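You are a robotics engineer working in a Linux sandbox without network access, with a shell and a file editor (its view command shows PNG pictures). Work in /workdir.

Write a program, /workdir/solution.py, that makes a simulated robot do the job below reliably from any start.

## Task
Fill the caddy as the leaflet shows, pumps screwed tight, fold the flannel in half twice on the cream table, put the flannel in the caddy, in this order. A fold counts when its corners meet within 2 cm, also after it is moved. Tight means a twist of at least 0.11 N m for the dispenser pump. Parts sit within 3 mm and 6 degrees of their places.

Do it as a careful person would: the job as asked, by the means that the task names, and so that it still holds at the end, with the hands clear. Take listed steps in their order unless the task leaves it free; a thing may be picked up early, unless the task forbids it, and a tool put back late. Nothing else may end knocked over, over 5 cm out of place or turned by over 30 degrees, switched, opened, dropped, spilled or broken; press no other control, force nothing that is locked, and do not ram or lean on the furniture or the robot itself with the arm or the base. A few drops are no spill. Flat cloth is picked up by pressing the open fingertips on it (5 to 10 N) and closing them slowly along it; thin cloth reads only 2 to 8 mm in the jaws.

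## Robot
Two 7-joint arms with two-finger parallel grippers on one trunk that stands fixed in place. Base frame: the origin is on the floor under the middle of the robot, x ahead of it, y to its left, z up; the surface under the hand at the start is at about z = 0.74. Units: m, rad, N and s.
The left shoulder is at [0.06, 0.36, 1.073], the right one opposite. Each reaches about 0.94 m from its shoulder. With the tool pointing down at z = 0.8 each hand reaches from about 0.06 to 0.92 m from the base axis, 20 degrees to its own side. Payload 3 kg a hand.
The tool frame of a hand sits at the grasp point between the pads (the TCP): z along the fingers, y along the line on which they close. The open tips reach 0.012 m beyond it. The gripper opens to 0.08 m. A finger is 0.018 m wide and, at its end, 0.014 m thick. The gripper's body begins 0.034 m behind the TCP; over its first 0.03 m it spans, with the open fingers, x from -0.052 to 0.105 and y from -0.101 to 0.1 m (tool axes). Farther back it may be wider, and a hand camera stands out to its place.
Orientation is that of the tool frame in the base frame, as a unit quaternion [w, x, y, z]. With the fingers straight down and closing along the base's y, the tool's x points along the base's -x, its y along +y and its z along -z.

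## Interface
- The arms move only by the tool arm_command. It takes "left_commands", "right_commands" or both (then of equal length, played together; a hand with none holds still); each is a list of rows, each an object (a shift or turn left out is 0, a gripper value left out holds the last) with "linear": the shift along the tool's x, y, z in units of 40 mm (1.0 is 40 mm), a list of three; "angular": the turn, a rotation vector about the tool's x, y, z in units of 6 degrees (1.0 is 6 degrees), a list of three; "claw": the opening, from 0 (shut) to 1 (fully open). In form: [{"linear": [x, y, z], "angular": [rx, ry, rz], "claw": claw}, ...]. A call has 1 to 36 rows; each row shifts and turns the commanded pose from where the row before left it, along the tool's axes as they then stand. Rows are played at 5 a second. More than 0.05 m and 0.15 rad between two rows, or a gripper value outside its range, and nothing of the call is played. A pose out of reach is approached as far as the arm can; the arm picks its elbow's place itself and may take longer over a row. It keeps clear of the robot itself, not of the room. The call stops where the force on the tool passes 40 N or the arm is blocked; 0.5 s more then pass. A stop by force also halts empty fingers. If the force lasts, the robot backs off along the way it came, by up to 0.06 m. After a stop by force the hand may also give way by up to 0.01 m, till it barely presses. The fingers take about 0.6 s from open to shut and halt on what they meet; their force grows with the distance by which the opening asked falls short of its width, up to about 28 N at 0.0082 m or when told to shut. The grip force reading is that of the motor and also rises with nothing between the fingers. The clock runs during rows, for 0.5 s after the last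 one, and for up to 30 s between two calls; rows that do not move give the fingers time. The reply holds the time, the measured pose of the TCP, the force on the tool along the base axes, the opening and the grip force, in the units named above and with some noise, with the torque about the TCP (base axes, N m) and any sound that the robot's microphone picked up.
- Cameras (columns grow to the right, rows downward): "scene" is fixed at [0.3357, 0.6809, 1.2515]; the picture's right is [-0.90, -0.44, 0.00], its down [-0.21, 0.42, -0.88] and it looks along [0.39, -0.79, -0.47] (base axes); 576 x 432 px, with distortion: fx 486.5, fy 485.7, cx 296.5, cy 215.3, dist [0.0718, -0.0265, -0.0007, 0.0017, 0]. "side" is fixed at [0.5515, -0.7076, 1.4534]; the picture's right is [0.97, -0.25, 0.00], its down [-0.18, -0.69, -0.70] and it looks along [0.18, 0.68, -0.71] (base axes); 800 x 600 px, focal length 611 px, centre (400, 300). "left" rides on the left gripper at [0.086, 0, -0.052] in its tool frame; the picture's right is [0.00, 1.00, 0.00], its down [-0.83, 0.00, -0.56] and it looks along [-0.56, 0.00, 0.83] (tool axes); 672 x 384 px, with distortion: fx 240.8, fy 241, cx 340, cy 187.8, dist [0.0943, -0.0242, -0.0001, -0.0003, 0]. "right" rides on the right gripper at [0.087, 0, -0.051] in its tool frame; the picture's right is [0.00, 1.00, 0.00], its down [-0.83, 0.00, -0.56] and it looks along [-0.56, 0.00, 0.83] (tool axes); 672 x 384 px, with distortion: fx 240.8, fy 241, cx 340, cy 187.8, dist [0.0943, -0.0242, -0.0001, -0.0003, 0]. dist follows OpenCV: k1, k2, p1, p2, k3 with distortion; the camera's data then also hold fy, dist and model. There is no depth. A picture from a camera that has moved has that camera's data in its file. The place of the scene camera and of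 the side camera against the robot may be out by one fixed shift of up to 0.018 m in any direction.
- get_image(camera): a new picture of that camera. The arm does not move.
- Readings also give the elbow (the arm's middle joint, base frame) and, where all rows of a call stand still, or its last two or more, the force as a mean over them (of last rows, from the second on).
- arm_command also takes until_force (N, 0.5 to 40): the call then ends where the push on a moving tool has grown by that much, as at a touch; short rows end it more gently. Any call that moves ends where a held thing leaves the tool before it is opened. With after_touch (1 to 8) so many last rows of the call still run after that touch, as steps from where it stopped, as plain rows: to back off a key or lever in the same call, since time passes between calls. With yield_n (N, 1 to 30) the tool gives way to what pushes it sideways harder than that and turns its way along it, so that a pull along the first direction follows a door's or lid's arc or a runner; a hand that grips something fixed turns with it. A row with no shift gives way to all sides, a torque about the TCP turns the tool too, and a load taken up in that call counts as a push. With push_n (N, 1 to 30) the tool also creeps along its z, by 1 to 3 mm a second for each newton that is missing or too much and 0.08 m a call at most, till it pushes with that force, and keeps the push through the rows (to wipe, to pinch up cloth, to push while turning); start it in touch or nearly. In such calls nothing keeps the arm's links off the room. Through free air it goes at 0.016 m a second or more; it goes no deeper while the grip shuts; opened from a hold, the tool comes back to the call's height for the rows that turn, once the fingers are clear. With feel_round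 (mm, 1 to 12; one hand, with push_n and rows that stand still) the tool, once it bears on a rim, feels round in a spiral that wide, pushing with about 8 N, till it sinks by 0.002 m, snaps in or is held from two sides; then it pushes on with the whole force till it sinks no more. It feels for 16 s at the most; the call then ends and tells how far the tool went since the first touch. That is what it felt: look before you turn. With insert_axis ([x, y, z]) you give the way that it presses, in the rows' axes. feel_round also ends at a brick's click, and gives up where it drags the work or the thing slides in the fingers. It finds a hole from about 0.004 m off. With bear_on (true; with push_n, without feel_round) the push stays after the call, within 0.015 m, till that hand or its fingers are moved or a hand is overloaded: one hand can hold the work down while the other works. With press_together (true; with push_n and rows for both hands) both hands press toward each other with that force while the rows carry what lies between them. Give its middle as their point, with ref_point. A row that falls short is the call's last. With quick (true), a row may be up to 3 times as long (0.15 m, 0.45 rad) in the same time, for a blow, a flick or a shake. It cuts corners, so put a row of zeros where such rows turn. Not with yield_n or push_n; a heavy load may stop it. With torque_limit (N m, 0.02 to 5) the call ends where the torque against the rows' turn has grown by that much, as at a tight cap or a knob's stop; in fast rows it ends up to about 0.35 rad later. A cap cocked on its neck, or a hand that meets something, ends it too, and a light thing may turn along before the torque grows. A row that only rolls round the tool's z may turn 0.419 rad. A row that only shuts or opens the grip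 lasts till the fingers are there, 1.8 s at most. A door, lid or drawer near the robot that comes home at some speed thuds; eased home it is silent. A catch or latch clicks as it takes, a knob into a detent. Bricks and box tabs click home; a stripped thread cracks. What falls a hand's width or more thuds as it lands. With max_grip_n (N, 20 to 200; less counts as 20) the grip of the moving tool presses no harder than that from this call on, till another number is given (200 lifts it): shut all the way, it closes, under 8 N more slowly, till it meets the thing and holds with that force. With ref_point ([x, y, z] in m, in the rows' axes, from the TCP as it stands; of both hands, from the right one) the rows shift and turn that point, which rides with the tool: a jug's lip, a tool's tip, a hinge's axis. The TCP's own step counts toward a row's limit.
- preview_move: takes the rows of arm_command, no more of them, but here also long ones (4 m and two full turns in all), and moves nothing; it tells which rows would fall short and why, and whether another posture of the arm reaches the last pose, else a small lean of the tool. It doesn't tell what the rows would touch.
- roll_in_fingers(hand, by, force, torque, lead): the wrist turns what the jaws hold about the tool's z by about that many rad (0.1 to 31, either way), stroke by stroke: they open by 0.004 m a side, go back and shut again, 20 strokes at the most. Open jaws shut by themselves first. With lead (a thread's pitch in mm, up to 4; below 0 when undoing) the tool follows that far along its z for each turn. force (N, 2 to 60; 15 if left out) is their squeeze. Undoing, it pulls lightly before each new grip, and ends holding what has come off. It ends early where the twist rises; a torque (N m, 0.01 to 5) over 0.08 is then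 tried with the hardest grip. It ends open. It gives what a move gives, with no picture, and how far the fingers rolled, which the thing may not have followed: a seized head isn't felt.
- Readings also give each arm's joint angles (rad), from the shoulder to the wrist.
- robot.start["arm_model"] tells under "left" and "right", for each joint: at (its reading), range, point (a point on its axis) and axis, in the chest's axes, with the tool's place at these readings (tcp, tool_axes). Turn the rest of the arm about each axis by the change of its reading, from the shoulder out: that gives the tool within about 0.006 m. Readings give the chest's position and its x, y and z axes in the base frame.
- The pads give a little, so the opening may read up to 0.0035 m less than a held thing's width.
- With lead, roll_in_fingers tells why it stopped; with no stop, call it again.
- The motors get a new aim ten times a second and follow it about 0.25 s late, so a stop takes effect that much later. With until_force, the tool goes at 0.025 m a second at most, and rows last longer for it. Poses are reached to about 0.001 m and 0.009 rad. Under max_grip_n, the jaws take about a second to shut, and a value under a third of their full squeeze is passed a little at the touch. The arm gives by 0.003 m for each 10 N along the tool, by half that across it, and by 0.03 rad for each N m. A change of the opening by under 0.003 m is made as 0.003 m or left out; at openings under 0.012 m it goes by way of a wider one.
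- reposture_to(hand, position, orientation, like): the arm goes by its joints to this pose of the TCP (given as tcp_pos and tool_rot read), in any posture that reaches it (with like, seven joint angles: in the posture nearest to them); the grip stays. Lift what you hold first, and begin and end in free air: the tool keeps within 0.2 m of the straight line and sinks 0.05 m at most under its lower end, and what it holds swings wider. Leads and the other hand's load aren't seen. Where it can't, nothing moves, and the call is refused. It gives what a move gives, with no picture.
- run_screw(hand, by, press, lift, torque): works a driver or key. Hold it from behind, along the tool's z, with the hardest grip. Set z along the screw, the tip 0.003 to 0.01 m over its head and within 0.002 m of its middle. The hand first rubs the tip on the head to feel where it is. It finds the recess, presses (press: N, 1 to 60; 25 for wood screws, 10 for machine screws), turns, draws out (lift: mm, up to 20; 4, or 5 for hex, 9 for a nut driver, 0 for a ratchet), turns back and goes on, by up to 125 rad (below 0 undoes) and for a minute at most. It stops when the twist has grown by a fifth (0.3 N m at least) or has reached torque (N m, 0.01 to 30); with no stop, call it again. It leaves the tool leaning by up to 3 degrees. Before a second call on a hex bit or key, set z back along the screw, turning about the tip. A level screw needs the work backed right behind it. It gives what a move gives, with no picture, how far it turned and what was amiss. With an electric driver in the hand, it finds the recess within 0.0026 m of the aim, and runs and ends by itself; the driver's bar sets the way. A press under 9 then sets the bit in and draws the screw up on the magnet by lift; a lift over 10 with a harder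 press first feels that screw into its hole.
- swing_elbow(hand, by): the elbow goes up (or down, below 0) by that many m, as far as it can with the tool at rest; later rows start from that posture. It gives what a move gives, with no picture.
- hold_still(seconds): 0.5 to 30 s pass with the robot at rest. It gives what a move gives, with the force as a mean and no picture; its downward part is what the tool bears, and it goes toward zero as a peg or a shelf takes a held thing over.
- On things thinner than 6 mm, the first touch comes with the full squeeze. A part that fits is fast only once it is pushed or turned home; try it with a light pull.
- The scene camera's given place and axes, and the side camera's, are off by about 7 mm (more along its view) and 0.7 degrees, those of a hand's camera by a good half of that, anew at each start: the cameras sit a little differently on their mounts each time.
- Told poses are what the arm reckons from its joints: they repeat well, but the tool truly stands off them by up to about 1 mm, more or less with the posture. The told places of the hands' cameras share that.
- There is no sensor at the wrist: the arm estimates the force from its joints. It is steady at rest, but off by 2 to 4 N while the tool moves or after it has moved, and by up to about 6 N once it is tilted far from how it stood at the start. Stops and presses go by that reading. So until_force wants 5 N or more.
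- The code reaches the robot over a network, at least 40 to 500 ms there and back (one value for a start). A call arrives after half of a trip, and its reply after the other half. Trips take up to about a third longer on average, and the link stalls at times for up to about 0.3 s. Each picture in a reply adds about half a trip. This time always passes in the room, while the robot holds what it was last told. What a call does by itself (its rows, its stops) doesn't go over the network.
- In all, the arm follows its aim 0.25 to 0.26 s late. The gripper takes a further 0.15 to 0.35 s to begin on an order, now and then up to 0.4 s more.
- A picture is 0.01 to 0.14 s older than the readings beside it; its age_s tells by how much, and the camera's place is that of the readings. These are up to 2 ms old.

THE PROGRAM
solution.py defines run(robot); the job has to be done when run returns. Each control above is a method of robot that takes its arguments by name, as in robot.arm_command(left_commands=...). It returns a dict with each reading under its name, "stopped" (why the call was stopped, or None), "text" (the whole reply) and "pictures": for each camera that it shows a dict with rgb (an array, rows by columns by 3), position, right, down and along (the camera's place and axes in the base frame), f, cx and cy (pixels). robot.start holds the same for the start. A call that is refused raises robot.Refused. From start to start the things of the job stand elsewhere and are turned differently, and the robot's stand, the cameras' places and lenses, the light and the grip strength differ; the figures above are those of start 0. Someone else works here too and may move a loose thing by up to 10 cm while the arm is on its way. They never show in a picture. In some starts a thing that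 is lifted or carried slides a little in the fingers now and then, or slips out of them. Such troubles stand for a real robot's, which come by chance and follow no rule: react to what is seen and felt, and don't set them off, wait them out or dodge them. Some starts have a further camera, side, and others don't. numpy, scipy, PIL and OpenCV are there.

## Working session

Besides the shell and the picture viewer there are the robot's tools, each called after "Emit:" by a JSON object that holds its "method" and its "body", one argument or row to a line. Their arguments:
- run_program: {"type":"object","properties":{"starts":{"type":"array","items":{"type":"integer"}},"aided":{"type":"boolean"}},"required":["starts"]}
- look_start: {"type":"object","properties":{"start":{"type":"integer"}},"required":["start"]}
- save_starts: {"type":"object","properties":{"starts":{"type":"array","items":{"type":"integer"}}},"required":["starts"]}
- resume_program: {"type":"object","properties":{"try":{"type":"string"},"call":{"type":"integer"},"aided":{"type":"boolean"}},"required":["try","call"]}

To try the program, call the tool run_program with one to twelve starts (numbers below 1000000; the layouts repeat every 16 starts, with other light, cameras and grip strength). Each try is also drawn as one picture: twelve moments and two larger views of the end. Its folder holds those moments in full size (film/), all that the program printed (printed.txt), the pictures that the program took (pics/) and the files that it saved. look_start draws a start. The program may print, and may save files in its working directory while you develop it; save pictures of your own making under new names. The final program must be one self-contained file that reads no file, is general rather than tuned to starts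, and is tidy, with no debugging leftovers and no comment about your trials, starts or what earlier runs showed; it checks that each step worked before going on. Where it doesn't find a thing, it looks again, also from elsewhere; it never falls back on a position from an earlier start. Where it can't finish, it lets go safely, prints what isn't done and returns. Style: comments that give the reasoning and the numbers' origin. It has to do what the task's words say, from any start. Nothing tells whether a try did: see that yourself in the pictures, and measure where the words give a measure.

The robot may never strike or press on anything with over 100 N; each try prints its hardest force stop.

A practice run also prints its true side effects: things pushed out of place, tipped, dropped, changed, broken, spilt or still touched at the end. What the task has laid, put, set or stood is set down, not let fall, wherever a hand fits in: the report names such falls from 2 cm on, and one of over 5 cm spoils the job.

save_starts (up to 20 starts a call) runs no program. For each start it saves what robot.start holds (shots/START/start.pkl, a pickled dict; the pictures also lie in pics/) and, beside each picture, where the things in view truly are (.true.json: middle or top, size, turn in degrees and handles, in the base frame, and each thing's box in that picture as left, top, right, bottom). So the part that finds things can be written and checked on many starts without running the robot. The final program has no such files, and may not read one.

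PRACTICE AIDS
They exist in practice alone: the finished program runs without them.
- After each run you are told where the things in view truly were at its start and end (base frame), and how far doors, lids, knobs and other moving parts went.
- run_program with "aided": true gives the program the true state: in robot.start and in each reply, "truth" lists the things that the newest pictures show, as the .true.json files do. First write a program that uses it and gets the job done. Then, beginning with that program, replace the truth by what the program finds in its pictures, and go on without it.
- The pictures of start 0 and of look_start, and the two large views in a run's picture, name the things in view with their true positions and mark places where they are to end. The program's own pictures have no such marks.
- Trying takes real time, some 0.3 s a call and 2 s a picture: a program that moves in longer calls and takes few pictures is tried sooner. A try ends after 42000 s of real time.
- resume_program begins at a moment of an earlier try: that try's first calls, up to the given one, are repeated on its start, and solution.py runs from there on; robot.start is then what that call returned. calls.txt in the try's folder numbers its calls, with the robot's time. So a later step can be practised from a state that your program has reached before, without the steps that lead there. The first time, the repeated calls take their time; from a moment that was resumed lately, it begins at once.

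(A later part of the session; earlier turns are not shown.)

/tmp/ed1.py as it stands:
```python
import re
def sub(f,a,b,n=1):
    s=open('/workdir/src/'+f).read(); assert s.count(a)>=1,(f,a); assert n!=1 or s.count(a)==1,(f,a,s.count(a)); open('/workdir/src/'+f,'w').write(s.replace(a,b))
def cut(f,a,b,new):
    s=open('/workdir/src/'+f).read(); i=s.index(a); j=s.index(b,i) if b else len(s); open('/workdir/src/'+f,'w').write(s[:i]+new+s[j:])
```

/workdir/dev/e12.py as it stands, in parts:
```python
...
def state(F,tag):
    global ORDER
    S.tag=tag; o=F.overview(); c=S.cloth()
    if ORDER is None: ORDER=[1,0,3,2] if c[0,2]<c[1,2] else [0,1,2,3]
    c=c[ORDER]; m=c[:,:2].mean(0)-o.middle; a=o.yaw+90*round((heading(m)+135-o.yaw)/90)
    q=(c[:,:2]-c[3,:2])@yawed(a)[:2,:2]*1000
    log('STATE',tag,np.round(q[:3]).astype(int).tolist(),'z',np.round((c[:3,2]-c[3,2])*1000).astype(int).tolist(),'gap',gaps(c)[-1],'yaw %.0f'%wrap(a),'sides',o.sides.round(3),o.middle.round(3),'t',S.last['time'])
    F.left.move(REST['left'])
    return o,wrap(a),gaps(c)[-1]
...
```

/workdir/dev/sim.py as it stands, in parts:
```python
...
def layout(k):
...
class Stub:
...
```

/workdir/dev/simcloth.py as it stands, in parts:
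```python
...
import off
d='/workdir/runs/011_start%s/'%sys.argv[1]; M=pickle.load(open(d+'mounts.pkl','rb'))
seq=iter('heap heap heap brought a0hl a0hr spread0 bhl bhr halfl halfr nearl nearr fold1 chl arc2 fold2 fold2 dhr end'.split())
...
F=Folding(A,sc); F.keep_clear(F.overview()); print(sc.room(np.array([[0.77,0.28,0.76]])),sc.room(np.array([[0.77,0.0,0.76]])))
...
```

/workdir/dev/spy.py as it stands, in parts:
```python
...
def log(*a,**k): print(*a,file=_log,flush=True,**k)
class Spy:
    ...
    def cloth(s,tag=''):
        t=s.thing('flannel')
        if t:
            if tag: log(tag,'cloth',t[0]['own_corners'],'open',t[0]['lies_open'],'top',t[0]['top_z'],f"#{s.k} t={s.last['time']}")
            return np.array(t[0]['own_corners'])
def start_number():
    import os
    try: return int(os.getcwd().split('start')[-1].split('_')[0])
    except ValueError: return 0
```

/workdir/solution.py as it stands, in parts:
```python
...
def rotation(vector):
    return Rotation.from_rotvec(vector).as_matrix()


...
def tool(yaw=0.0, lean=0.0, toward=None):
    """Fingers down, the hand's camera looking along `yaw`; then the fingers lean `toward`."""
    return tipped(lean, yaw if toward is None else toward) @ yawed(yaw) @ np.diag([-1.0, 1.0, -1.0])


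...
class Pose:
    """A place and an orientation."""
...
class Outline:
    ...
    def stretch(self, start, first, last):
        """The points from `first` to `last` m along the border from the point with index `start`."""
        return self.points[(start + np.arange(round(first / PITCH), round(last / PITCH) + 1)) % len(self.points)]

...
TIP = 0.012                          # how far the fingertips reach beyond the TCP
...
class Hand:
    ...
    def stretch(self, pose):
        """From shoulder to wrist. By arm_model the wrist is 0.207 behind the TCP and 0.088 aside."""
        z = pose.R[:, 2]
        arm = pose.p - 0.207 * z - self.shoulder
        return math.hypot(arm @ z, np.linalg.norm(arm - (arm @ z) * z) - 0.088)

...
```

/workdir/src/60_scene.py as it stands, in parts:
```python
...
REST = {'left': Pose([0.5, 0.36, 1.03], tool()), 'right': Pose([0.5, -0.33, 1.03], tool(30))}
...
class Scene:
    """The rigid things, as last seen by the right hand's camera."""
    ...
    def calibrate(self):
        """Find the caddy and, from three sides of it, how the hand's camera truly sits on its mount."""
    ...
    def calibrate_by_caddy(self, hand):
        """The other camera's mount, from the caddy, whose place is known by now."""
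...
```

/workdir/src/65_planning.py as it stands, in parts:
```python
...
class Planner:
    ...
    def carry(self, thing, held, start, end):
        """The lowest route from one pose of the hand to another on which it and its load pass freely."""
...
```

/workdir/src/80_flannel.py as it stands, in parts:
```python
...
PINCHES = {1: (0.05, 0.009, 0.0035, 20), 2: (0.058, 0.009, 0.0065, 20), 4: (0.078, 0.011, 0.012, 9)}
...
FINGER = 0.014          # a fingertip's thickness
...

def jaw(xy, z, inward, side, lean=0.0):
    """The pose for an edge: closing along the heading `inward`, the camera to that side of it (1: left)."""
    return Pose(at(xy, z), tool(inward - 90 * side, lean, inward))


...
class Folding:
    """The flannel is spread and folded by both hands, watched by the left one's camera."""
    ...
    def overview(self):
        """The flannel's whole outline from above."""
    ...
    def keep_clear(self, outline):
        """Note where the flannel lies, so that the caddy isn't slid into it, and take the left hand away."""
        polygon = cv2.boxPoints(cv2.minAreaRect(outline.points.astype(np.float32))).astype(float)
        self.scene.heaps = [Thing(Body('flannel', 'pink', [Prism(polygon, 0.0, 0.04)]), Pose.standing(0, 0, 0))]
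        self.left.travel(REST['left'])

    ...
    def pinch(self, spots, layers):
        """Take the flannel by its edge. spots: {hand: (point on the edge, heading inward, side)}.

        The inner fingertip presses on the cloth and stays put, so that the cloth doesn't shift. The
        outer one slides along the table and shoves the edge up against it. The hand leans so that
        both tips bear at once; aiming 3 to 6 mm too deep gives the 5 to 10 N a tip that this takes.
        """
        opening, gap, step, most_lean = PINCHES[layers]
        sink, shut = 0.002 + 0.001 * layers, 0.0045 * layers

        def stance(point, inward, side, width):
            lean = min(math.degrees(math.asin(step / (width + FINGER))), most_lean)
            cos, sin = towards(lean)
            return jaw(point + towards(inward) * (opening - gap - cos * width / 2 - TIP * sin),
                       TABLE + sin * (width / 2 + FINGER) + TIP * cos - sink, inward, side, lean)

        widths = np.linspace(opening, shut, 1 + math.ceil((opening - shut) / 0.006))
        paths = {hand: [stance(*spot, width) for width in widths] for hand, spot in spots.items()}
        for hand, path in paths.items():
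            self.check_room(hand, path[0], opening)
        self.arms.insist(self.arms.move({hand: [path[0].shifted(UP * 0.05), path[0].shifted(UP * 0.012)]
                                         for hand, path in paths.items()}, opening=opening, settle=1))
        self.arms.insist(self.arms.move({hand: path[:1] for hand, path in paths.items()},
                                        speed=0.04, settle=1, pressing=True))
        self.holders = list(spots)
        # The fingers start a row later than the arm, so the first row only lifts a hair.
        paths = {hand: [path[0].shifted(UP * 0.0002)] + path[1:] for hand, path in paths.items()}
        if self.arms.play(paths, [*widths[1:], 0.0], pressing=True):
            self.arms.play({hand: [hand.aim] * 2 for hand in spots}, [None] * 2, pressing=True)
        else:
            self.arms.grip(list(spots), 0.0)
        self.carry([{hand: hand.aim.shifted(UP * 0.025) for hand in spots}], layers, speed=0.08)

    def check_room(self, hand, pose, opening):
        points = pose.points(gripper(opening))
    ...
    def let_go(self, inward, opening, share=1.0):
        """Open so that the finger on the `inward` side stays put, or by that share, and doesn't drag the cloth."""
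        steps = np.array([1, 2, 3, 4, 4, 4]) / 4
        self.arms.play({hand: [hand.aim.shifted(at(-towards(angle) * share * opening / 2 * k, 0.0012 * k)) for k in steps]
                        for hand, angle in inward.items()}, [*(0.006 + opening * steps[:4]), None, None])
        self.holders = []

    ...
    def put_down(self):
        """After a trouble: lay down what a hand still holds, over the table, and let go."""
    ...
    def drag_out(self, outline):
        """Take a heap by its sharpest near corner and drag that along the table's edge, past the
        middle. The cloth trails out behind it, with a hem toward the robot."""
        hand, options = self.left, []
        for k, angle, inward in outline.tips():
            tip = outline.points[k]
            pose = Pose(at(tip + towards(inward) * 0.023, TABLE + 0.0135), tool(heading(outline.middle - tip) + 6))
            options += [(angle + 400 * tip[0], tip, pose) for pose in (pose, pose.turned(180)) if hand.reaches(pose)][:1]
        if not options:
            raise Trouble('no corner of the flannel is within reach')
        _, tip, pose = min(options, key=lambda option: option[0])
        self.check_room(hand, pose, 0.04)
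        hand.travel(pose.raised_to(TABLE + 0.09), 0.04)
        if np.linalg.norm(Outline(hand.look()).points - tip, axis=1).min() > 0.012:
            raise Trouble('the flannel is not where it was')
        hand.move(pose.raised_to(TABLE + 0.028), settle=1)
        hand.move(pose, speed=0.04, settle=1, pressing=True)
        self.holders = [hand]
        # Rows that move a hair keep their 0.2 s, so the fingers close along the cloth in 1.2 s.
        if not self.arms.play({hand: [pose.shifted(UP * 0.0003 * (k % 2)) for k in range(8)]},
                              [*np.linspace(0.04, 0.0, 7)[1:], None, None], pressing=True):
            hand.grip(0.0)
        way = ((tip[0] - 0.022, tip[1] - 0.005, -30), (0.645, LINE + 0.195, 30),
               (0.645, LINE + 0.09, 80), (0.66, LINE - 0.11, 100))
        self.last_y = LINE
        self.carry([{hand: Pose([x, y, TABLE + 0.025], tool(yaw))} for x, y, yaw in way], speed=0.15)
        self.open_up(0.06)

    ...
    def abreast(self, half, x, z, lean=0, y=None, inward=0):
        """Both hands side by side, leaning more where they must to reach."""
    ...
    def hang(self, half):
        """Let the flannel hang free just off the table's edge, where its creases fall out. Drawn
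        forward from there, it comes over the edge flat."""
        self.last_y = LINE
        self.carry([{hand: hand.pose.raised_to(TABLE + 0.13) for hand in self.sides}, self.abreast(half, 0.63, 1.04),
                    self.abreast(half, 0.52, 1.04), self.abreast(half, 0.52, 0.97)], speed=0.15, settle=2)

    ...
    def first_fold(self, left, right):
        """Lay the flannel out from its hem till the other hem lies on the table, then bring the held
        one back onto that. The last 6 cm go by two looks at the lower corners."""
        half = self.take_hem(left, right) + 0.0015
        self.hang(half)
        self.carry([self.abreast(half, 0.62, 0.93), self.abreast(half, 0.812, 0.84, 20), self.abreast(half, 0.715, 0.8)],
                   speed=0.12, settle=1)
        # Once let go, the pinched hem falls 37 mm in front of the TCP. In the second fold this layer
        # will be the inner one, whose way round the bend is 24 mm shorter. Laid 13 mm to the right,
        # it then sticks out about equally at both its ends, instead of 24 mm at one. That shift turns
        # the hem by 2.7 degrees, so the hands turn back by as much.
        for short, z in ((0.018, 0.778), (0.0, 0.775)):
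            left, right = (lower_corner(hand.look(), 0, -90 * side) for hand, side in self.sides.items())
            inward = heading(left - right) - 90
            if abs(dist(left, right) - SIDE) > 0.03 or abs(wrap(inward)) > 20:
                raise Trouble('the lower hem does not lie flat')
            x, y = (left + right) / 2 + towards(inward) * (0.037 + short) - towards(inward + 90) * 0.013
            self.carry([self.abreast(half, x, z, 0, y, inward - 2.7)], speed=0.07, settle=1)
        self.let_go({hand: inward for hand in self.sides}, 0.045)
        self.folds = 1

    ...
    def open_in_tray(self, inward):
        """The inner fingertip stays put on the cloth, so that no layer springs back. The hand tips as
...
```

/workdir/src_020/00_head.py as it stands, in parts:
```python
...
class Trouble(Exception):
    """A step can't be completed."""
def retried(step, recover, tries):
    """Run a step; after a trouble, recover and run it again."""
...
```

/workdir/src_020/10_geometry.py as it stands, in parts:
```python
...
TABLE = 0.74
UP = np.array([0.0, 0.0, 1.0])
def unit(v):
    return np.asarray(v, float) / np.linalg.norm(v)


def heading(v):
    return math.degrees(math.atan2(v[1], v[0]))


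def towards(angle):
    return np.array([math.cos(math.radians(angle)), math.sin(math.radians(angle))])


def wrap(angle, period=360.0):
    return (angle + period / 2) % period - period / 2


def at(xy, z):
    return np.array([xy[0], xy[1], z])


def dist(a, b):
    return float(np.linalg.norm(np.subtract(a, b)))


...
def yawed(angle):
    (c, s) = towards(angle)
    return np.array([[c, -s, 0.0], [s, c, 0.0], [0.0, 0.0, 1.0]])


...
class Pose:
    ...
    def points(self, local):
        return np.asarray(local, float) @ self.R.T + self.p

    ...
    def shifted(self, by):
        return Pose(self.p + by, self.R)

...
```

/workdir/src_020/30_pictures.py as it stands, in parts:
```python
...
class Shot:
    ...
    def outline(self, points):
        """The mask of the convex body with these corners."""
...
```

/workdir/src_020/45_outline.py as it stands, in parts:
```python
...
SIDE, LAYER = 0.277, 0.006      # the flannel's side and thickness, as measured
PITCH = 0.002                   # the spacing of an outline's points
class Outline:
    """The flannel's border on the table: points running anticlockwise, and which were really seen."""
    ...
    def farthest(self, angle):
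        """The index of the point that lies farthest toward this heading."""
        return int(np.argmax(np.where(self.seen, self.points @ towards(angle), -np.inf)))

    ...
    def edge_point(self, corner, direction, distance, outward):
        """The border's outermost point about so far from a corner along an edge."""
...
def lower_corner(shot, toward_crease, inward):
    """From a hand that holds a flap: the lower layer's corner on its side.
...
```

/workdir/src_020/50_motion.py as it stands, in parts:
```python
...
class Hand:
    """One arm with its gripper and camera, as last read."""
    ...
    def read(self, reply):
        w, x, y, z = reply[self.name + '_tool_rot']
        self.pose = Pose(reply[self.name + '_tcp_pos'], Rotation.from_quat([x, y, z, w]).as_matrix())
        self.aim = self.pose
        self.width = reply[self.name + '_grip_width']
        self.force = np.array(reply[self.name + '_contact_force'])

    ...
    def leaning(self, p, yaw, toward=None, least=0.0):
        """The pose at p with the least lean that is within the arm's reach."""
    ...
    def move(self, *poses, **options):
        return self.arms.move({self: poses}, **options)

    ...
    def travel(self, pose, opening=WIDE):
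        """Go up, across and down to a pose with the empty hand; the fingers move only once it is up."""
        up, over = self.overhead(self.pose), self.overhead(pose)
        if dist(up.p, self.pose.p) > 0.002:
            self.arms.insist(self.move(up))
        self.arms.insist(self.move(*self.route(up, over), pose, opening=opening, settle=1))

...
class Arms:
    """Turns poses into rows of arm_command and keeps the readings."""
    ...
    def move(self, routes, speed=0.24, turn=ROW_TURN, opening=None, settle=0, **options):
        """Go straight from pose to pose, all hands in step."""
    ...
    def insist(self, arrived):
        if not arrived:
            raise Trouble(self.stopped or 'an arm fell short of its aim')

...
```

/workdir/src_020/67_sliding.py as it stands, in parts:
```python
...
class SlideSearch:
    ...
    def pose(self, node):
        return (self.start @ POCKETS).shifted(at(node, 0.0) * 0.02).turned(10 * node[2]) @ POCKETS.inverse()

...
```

```bash
cd /workdir; cat > dev/e14.py <<'EOF'
# ---- cloth trials: mirrored second fold, carry by the bend
import os
ORDER=None; P={}
def gaps(c): return np.round(sorted(np.linalg.norm((c[i]-c[j])[:2])*1000 for i in range(4) for j in range(i))).astype(int).tolist()
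def look(h,tag): S.tag=tag; return h.look()
def state(F,tag):
    global ORDER
    S.tag=tag; o=F.overview(); c=S.cloth()
    if ORDER is None: ORDER=list(np.argsort(-c[:,2]))
    c=c[ORDER]; m=c[:,:2].mean(0)-o.middle; a=o.yaw+90*round((heading(m)-135-o.yaw)/90)
    q=(c[:,:2]-c[3,:2])@yawed(a)[:2,:2]*1000*[1,-1]
    log('STATE',tag,np.round(q[:3]).astype(int).tolist(),'z',np.round((c[:3,2]-c[3,2])*1000).astype(int).tolist(),'gap',gaps(c)[-1],'yaw %.0f'%wrap(a),'sides',o.sides.round(3),o.middle.round(3),'t',S.last['time'])
    F.left.move(REST['left'])
    return o,wrap(a),gaps(c)[-1]
def take_hem(self, left, right):
    inward, across = heading(left - right) - 90, unit(left - right)
    self.arms.insist(self.arms.move(
        {hand: [jaw(corner - across * side * 0.022 + towards(inward) * 0.02, TABLE + 0.1, inward, side)]
         for (hand, side), corner in zip(self.sides.items(), (left, right))}, opening=0.05, settle=1))
    seen = [Outline(hand.look()).corner(inward + side * 135)[0] for hand, side in self.sides.items()]
    if max(dist(seen[0], left), dist(seen[1], right)) > 0.06 or not 0.2 < dist(*seen) < 0.3:
        raise Trouble('the flannel is not where it was')
    left, right = seen
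    inward, across = heading(left - right) - 90, unit(left - right)
    inset = float(np.clip((dist(left, right) - 0.222) / 2, 0.008, P.get('now',0.025)))
    self.pinch({hand: (corner - across * side * inset, inward, side)
                for (hand, side), corner in zip(self.sides.items(), seen)}, 1)
    return dist(left, right) / 2 - inset
def first_fold(self, left, right):
    P['now']=P['inset']; half = self.take_hem(left, right) + 0.0015; P.pop('now')
    self.hang(half)
    self.carry([self.abreast(half, 0.61, 0.94), self.abreast(half, 0.762, 0.84, 20), self.abreast(half, 0.665, 0.8)],
               speed=0.12, settle=1)
    for short, z in ((0.018, 0.778), (0.0, 0.775)):
        left, right = (lower_corner(hand.look(), 0, -90 * side) for hand, side in self.sides.items())
        inward = heading(left - right) - 90; log('  lower',left,right); S.cloth('  ')
        if abs(dist(left, right) - SIDE) > 0.03 or abs(wrap(inward)) > 20:
            raise Trouble('the lower hem does not lie flat')
        x, y = (left + right) / 2 + towards(inward) * (0.037 + short) + towards(inward + 90) * 0.015
        self.carry([self.abreast(max(half-P['slack']/2,0.111), x, z, 0, y, inward + 1.3)], speed=0.07, settle=1)
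    self.let_go({hand: inward for hand in self.sides}, 0.045)
    self.folds = 1
def second_fold(self, outline):
    hand = self.left; c=S.cloth('fold1')
    left, right = (outline.points[outline.farthest(angle)] for angle in (135, -135))
    inward = heading(left - right)
    ahead, back, depth = towards(inward - 90), -towards(inward), 0.06
    self.arms.insist(hand.move(jaw(right + ahead * depth - back * 0.02, TABLE + 0.11, inward, 1), opening=0.05, settle=1))
    close = Outline(hand.look(), 2 * LAYER)
    corner = close.points[close.farthest(inward + 135)]
    if dist(corner, right) > 0.035:
        raise Trouble('the flannel is not where it was')
    self.pinch({hand: (close.edge_point(corner, ahead, depth, back), inward, 1)}, 2)
    def over(xy, z):
        return {hand: jaw(xy + ahead * depth, z, inward, 1)}
    middle = (corner + left) / 2
    self.carry([over(middle + back * 0.045, 0.835), over(middle - back * 0.005, 0.84),
                over(left + back * 0.062, 0.797)], speed=0.1, settle=1)
    with contextlib.suppress(Trouble):
        seen = lower_corner(hand.look(), inward + 180, inward - 90)
        left = seen if dist(seen, left) < 0.03 else left
    self.carry([over(left + back * 0.04, 0.785)], speed=0.06, settle=1)
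    self.let_go({hand: inward + 180}, 0.055, 0.7)
    hand.move(hand.pose.shifted(at(-back * 0.02, 0.05)), speed=0.08)
    self.folds = 2
Folding.take_hem,Folding.first_fold,Folding.second_fold=take_hem,first_fold,second_fold
def by_bend(A,F,o,yaw,tag,opening,path,depth=0.065):
    R=A.right; inward=yaw+90; ahead,away=towards(yaw),towards(inward)
    corner=o.points[o.farthest(yaw-135)]
    R.travel(R.leaning(at(corner+ahead*depth+away*0.02,TABLE+0.11),yaw))
    close=Outline(look(R,tag+'c'),0.022)
    edge=close.edge_point(corner,ahead,depth,-away)
    PINCHES[4]=(opening,0.011,0.012,12)
    F.pinch({R:(edge,inward,1)},4); look(R,tag+'p'); log('  pinched',R.width,R.pose.p); S.cloth('  up')
    grip=edge+away*(opening-0.018); final=90; to=towards(final)
    end=np.array([0.655,0.19])+(yawed(final-inward)@at(grip-o.middle,0))[:2]
    def over(xy,z,angle=final): return {R:R.leaning(at(xy,z),angle-90)}
    F.carry([over(grip+away*0.03,0.83,inward),over(grip+away*0.05,0.95,inward),over(grip-to*0.05,1.0)],4,speed=0.1)
    F.carry([over(end+to*0.09,0.95),over(end+to*0.09,0.91)],4,speed=0.15,settle=3); look(R,tag+'h'); S.cloth('  hang')
    way=[over(end+to*0.085,0.862),over(end+to*0.012,0.805),over(end,0.795),over(end,0.768)] if path==0 else [over(end+to*0.09,0.875),over(end+to*0.004,0.785),over(end,0.768)]
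    F.carry(way,4,speed=0.07,settle=1,pressing=True); look(R,tag+'l'); S.cloth('  laid')
    F.open_in_tray(final); R.move(R.aim.shifted(UP*0.06),speed=0.08)
STARTS=[0,4,5,16,20,21,32,36,37,48,52,53]
def run(robot):
    globals()['S']=Spy(robot); A=Arms(S); sc=Scene(A.right); F=Folding(A,sc); t0=time.time(); k=STARTS.index(start_number()); out=[]
    P.update([dict(inset=0.025,slack=0),dict(inset=0.015,slack=0.008),dict(inset=0.015,slack=0.016),dict(inset=0.012,slack=0.03)][k%4]); log(P)
    try:
        F.keep_clear(F.overview()); sc.calibrate(); sc.calibrate_by_caddy(A.left); pickle.dump({h.name:h.mount for h in A.hands},open('mounts.pkl','wb')); sc.heaps=[]
        retried(F.fold,F.put_down,2); o,yaw,g=state(F,'fold'); out.append(g)
        for i in range(3):
            kw=dict(opening=[0.056,0.067,0.078][(k+i)%3],path=(k//3+i)%2); log('CARRY',kw)
            try: by_bend(A,F,o,yaw,'t%d'%i,**kw)
            except Trouble as e: log('  !',e); F.put_down(); F.folds=2
            o,yaw,g=state(F,'t%d_x'%i); out.append(g)
            if g>45: break
    except Exception as e: log(traceback.format_exc()); print('EXC',str(e)[:80])
    print(out,round(time.time()-t0),S.last['time'])
EOF
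cat dev/simcloth.py | head -40
```

```text
from sim import *
import off
d='/workdir/runs/011_start%s/'%sys.argv[1]; M=pickle.load(open(d+'mounts.pkl','rb'))
seq=iter('heap heap heap brought a0hl a0hr spread0 bhl bhr halfl halfr nearl nearr fold1 chl arc2 fold2 fold2 dhr end'.split())
def look(h):
    t=next(seq); s=load(d+f'shot_{t}.pkl',M[h.name]); assert s.raw['cam']==h.name,t
    print(t,'pose diff',(h.pose.p-s.hand.p)*1000,round(h.pose.angle_to(s.hand),1)); return s
Hand.look=look
k=int(sys.argv[1])%16; st=Stub(k); A=st.A=Arms(st); sc=st.sc=Scene(A.right); st.sliding=True; st.w=0.007
sc.caddy.pose=layout(k)[0]; sc.lotion.pose=sc.caddy.pose@Pose.standing(POCKET_X,POCKET_Y,0,FLOOR); sc.load=[sc.lotion]
F=Folding(A,sc); F.keep_clear(F.overview()); print(sc.room(np.array([[0.77,0.28,0.76]])),sc.room(np.array([[0.77,0.0,0.76]])))
F.fold(); F.lay_in_tray(); F.check_in_tray(); print(st.notes,st.s['time'])
```

```bash
cd /workdir; cat > dev/simrect.py <<'EOF'
# kinematic dry run of the cloth steps on synthetic rectangles
from sim import *
import sim
def rect(x0,x1,y0,y1):
    o=Outline.__new__(Outline); c=np.array([[x0,y0],[x1,y0],[x1,y1],[x0,y1]])
    o.points=np.vstack([np.linspace(a,b,round(dist(a,b)/PITCH),endpoint=False) for a,b in zip(c,np.roll(c,-1,0))]); o.seen=np.ones(len(o.points),bool)
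    o.area=(x1-x0)*(y1-y0); o.middle=c.mean(0); o.yaw=0; o.sides=np.sort([x1-x0,y1-y0]); return o
def setup(k):
    st=Stub(k); A=st.A=Arms(st); sc=st.sc=Scene(A.right); st.sliding=True; st.w=0.007
    sc.caddy.pose=layout(k)[0]; return st,A,sc,Folding(A,sc)
EOF
cat > /tmp/d.py <<'EOF'
import sys; sys.path.insert(0,'/workdir/dev')
from simrect import *
import sim
G=sim.__dict__
class SS:
    tag=None; last={'time':0}
    def cloth(s,t=''): return np.random.rand(4,3)
G['S']=SS(); G['log']=print; exec(open('/workdir/dev/e14.py').read(),G)
st,A,sc,F=setup(0); Hand.look=lambda h:h
cur=[rect(0.6,0.877,0,0.277)]
G['Outline']=lambda *a:cur[0]
G['lower_corner']=lambda h,a,b:np.array([0.605,0.275 if h.name=='left' else 0.0])
G['P'].update(inset=0.012,slack=0.03)
F.first_fold(np.array([0.6,0.277]),np.array([0.6,0.]));print(st.notes)
cur[0]=rect(0.605,0.745,0,0.277); F.overview=lambda:cur[0]; A.right.travel(REST['right']); F.second_fold(cur[0]);print(st.notes)
cur[0]=rect(0.605,0.745,0.132,0.277); A.left.travel(REST['left'])
for p in (0,1): G['by_bend'](A,F,cur[0],0,'t',0.067,p); print(st.notes,st.s['time'])
EOF
./py /tmp/d.py; head -12 dev/sim.py
```

```text
  lower [0.6  0.28] [0.6 0. ]
  lower [0.6  0.28] [0.6 0. ]
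[]
[]
# kinematic stub with perfect perception, for the rigid steps: tests planning, reach and collisions
import sys,pickle,json,glob,time,os,io,contextlib
from off import *
import off; off.ROLL=19
def layout(k):
    if k<16:
        T={}
        for f in glob.glob(f'/workdir/shots/{k}/pics/*.true.json'):
            d=json.load(open(f)); d=d['things'] if isinstance(d,dict) else d
            T.update({t['name']:t for t in d if 'centre' in t})
        T.setdefault('pump holder',dict(centre=[0.65,-0.45],yaw=-100))
        return [Pose.standing(*T[n]['centre'][:2],T[n]['yaw']) for n in('caddy','soap bar','hand wash bottle','hand lotion bottle','pump holder')]Traceback (most recent call last):
  File "/tmp/d.py", line 17, in <module>
    for p in (0,1): G['by_bend'](A,F,cur[0],0,'t',0.067,p); print(st.notes,st.s['time'])
                    ~~~~~~~~~~~~^^^^^^^^^^^^^^^^^^^^^^^^^^
  File "<string>", line 74, in by_bend
  File "/workdir/src/80_flannel.py", line 98, in pinch
    self.check_room(hand, path[0], opening)
    ~~~~~~~~~~~~~~~^^^^^^^^^^^^^^^^^^^^^^^^
  File "/workdir/src/80_flannel.py", line 115, in check_room
    raise Trouble('the flannel lies where the hand cannot take it')
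off.Trouble: the flannel lies where the hand cannot take it
```

```bash
cd /workdir; cat > /tmp/e.py <<'EOF'
exec(open('/tmp/ed1.py').read())
sub('80_flannel.py','''def jaw(xy, z, inward, side, lean=0.0):
    """The pose for an edge: closing along the heading `inward`, the camera to that side of it (1: left)."""
    return Pose(at(xy, z), tool(inward - 90 * side, lean, inward))
''','''def jaw(xy, z, inward, side, lean=0.0, slant=0.0):
    """The pose for an edge: closing along the heading `inward`, the camera to that side of it (1: left).
    The fingers `lean` inward and `slant` along the edge, away from the camera."""
    return Pose(at(xy, z), tool(inward - 90 * side, lean, inward) @ rotation([0.0, -math.radians(slant), 0.0]))
''')
sub('80_flannel.py','''        both tips bear at once; aiming 3 to 6 mm too deep gives the 5 to 10 N a tip that this takes.
''','''        both tips bear at once; aiming 3 to 6 mm too deep gives the 5 to 10 N a tip that this takes.
        Returns the slant that it took to reach there.
''')
cut('80_flannel.py','        def stance(point, inward, side, width):','        for hand, path in paths.items():\n            self.check_room','''        def stance(point, inward, side, width, slant):
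            lean = min(math.degrees(math.asin(step / (width + FINGER))), most_lean)
            cos, sin = towards(lean)
            return jaw(point + towards(inward) * (opening - gap - cos * width / 2 - TIP * sin),
                       TABLE + sin * (width / 2 + FINGER) + TIP * cos - sink + slant * 1e-4, inward, side, lean, slant)

        widths = np.linspace(opening, shut, 1 + math.ceil((opening - shut) / 0.006))
        for slant in range(0, 25, 2):
            paths = {hand: [stance(*spot, width, slant) for width in widths] for hand, spot in spots.items()}
            if all(hand.stretch(pose) < 0.695 for hand, path in paths.items() for pose in path):
                break
''')
sub('80_flannel.py','''for hand in spots}], layers, speed=0.08)
''','''for hand in spots}], layers, speed=0.08)
        return slant
''')
s=open('/workdir/dev/e14.py').read()
s=s.replace("F.pinch({R:(edge,inward,1)},4); look(R,tag+'p'); log('  pinched',R.width,R.pose.p)","slant=F.pinch({R:(edge,inward,1)},4); look(R,tag+'p'); log('  pinched',R.width,R.pose.p,slant)")
s=s.replace("np.array([0.655,0.19])","np.array([0.67,0.11])").replace("R.leaning(at(xy,z),angle-90)}","R.leaning(at(xy,z),angle-90,angle-90,slant)}")
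s=s.replace("over(grip+away*0.03,0.83,inward),over(grip+away*0.05,0.95,inward)","over(grip+away*0.02,0.83,inward),over(grip+away*0.02,0.93,inward)")
open('/workdir/dev/e14.py','w').write(s)
EOF
python3 /tmp/e.py; ./py /tmp/d.py && cat src/[0-9]*.py dev/spy.py dev/e14.py > solution.py
```

```text
  lower [0.6  0.28] [0.6 0. ]
  lower [0.6  0.28] [0.6 0. ]
[]
[]
  pinched 0.007 [0.67 0.18 0.78] 8
[] 79.0
  pinched 0.007 [0.67 0.18 0.78] 8
[] 104.2
```

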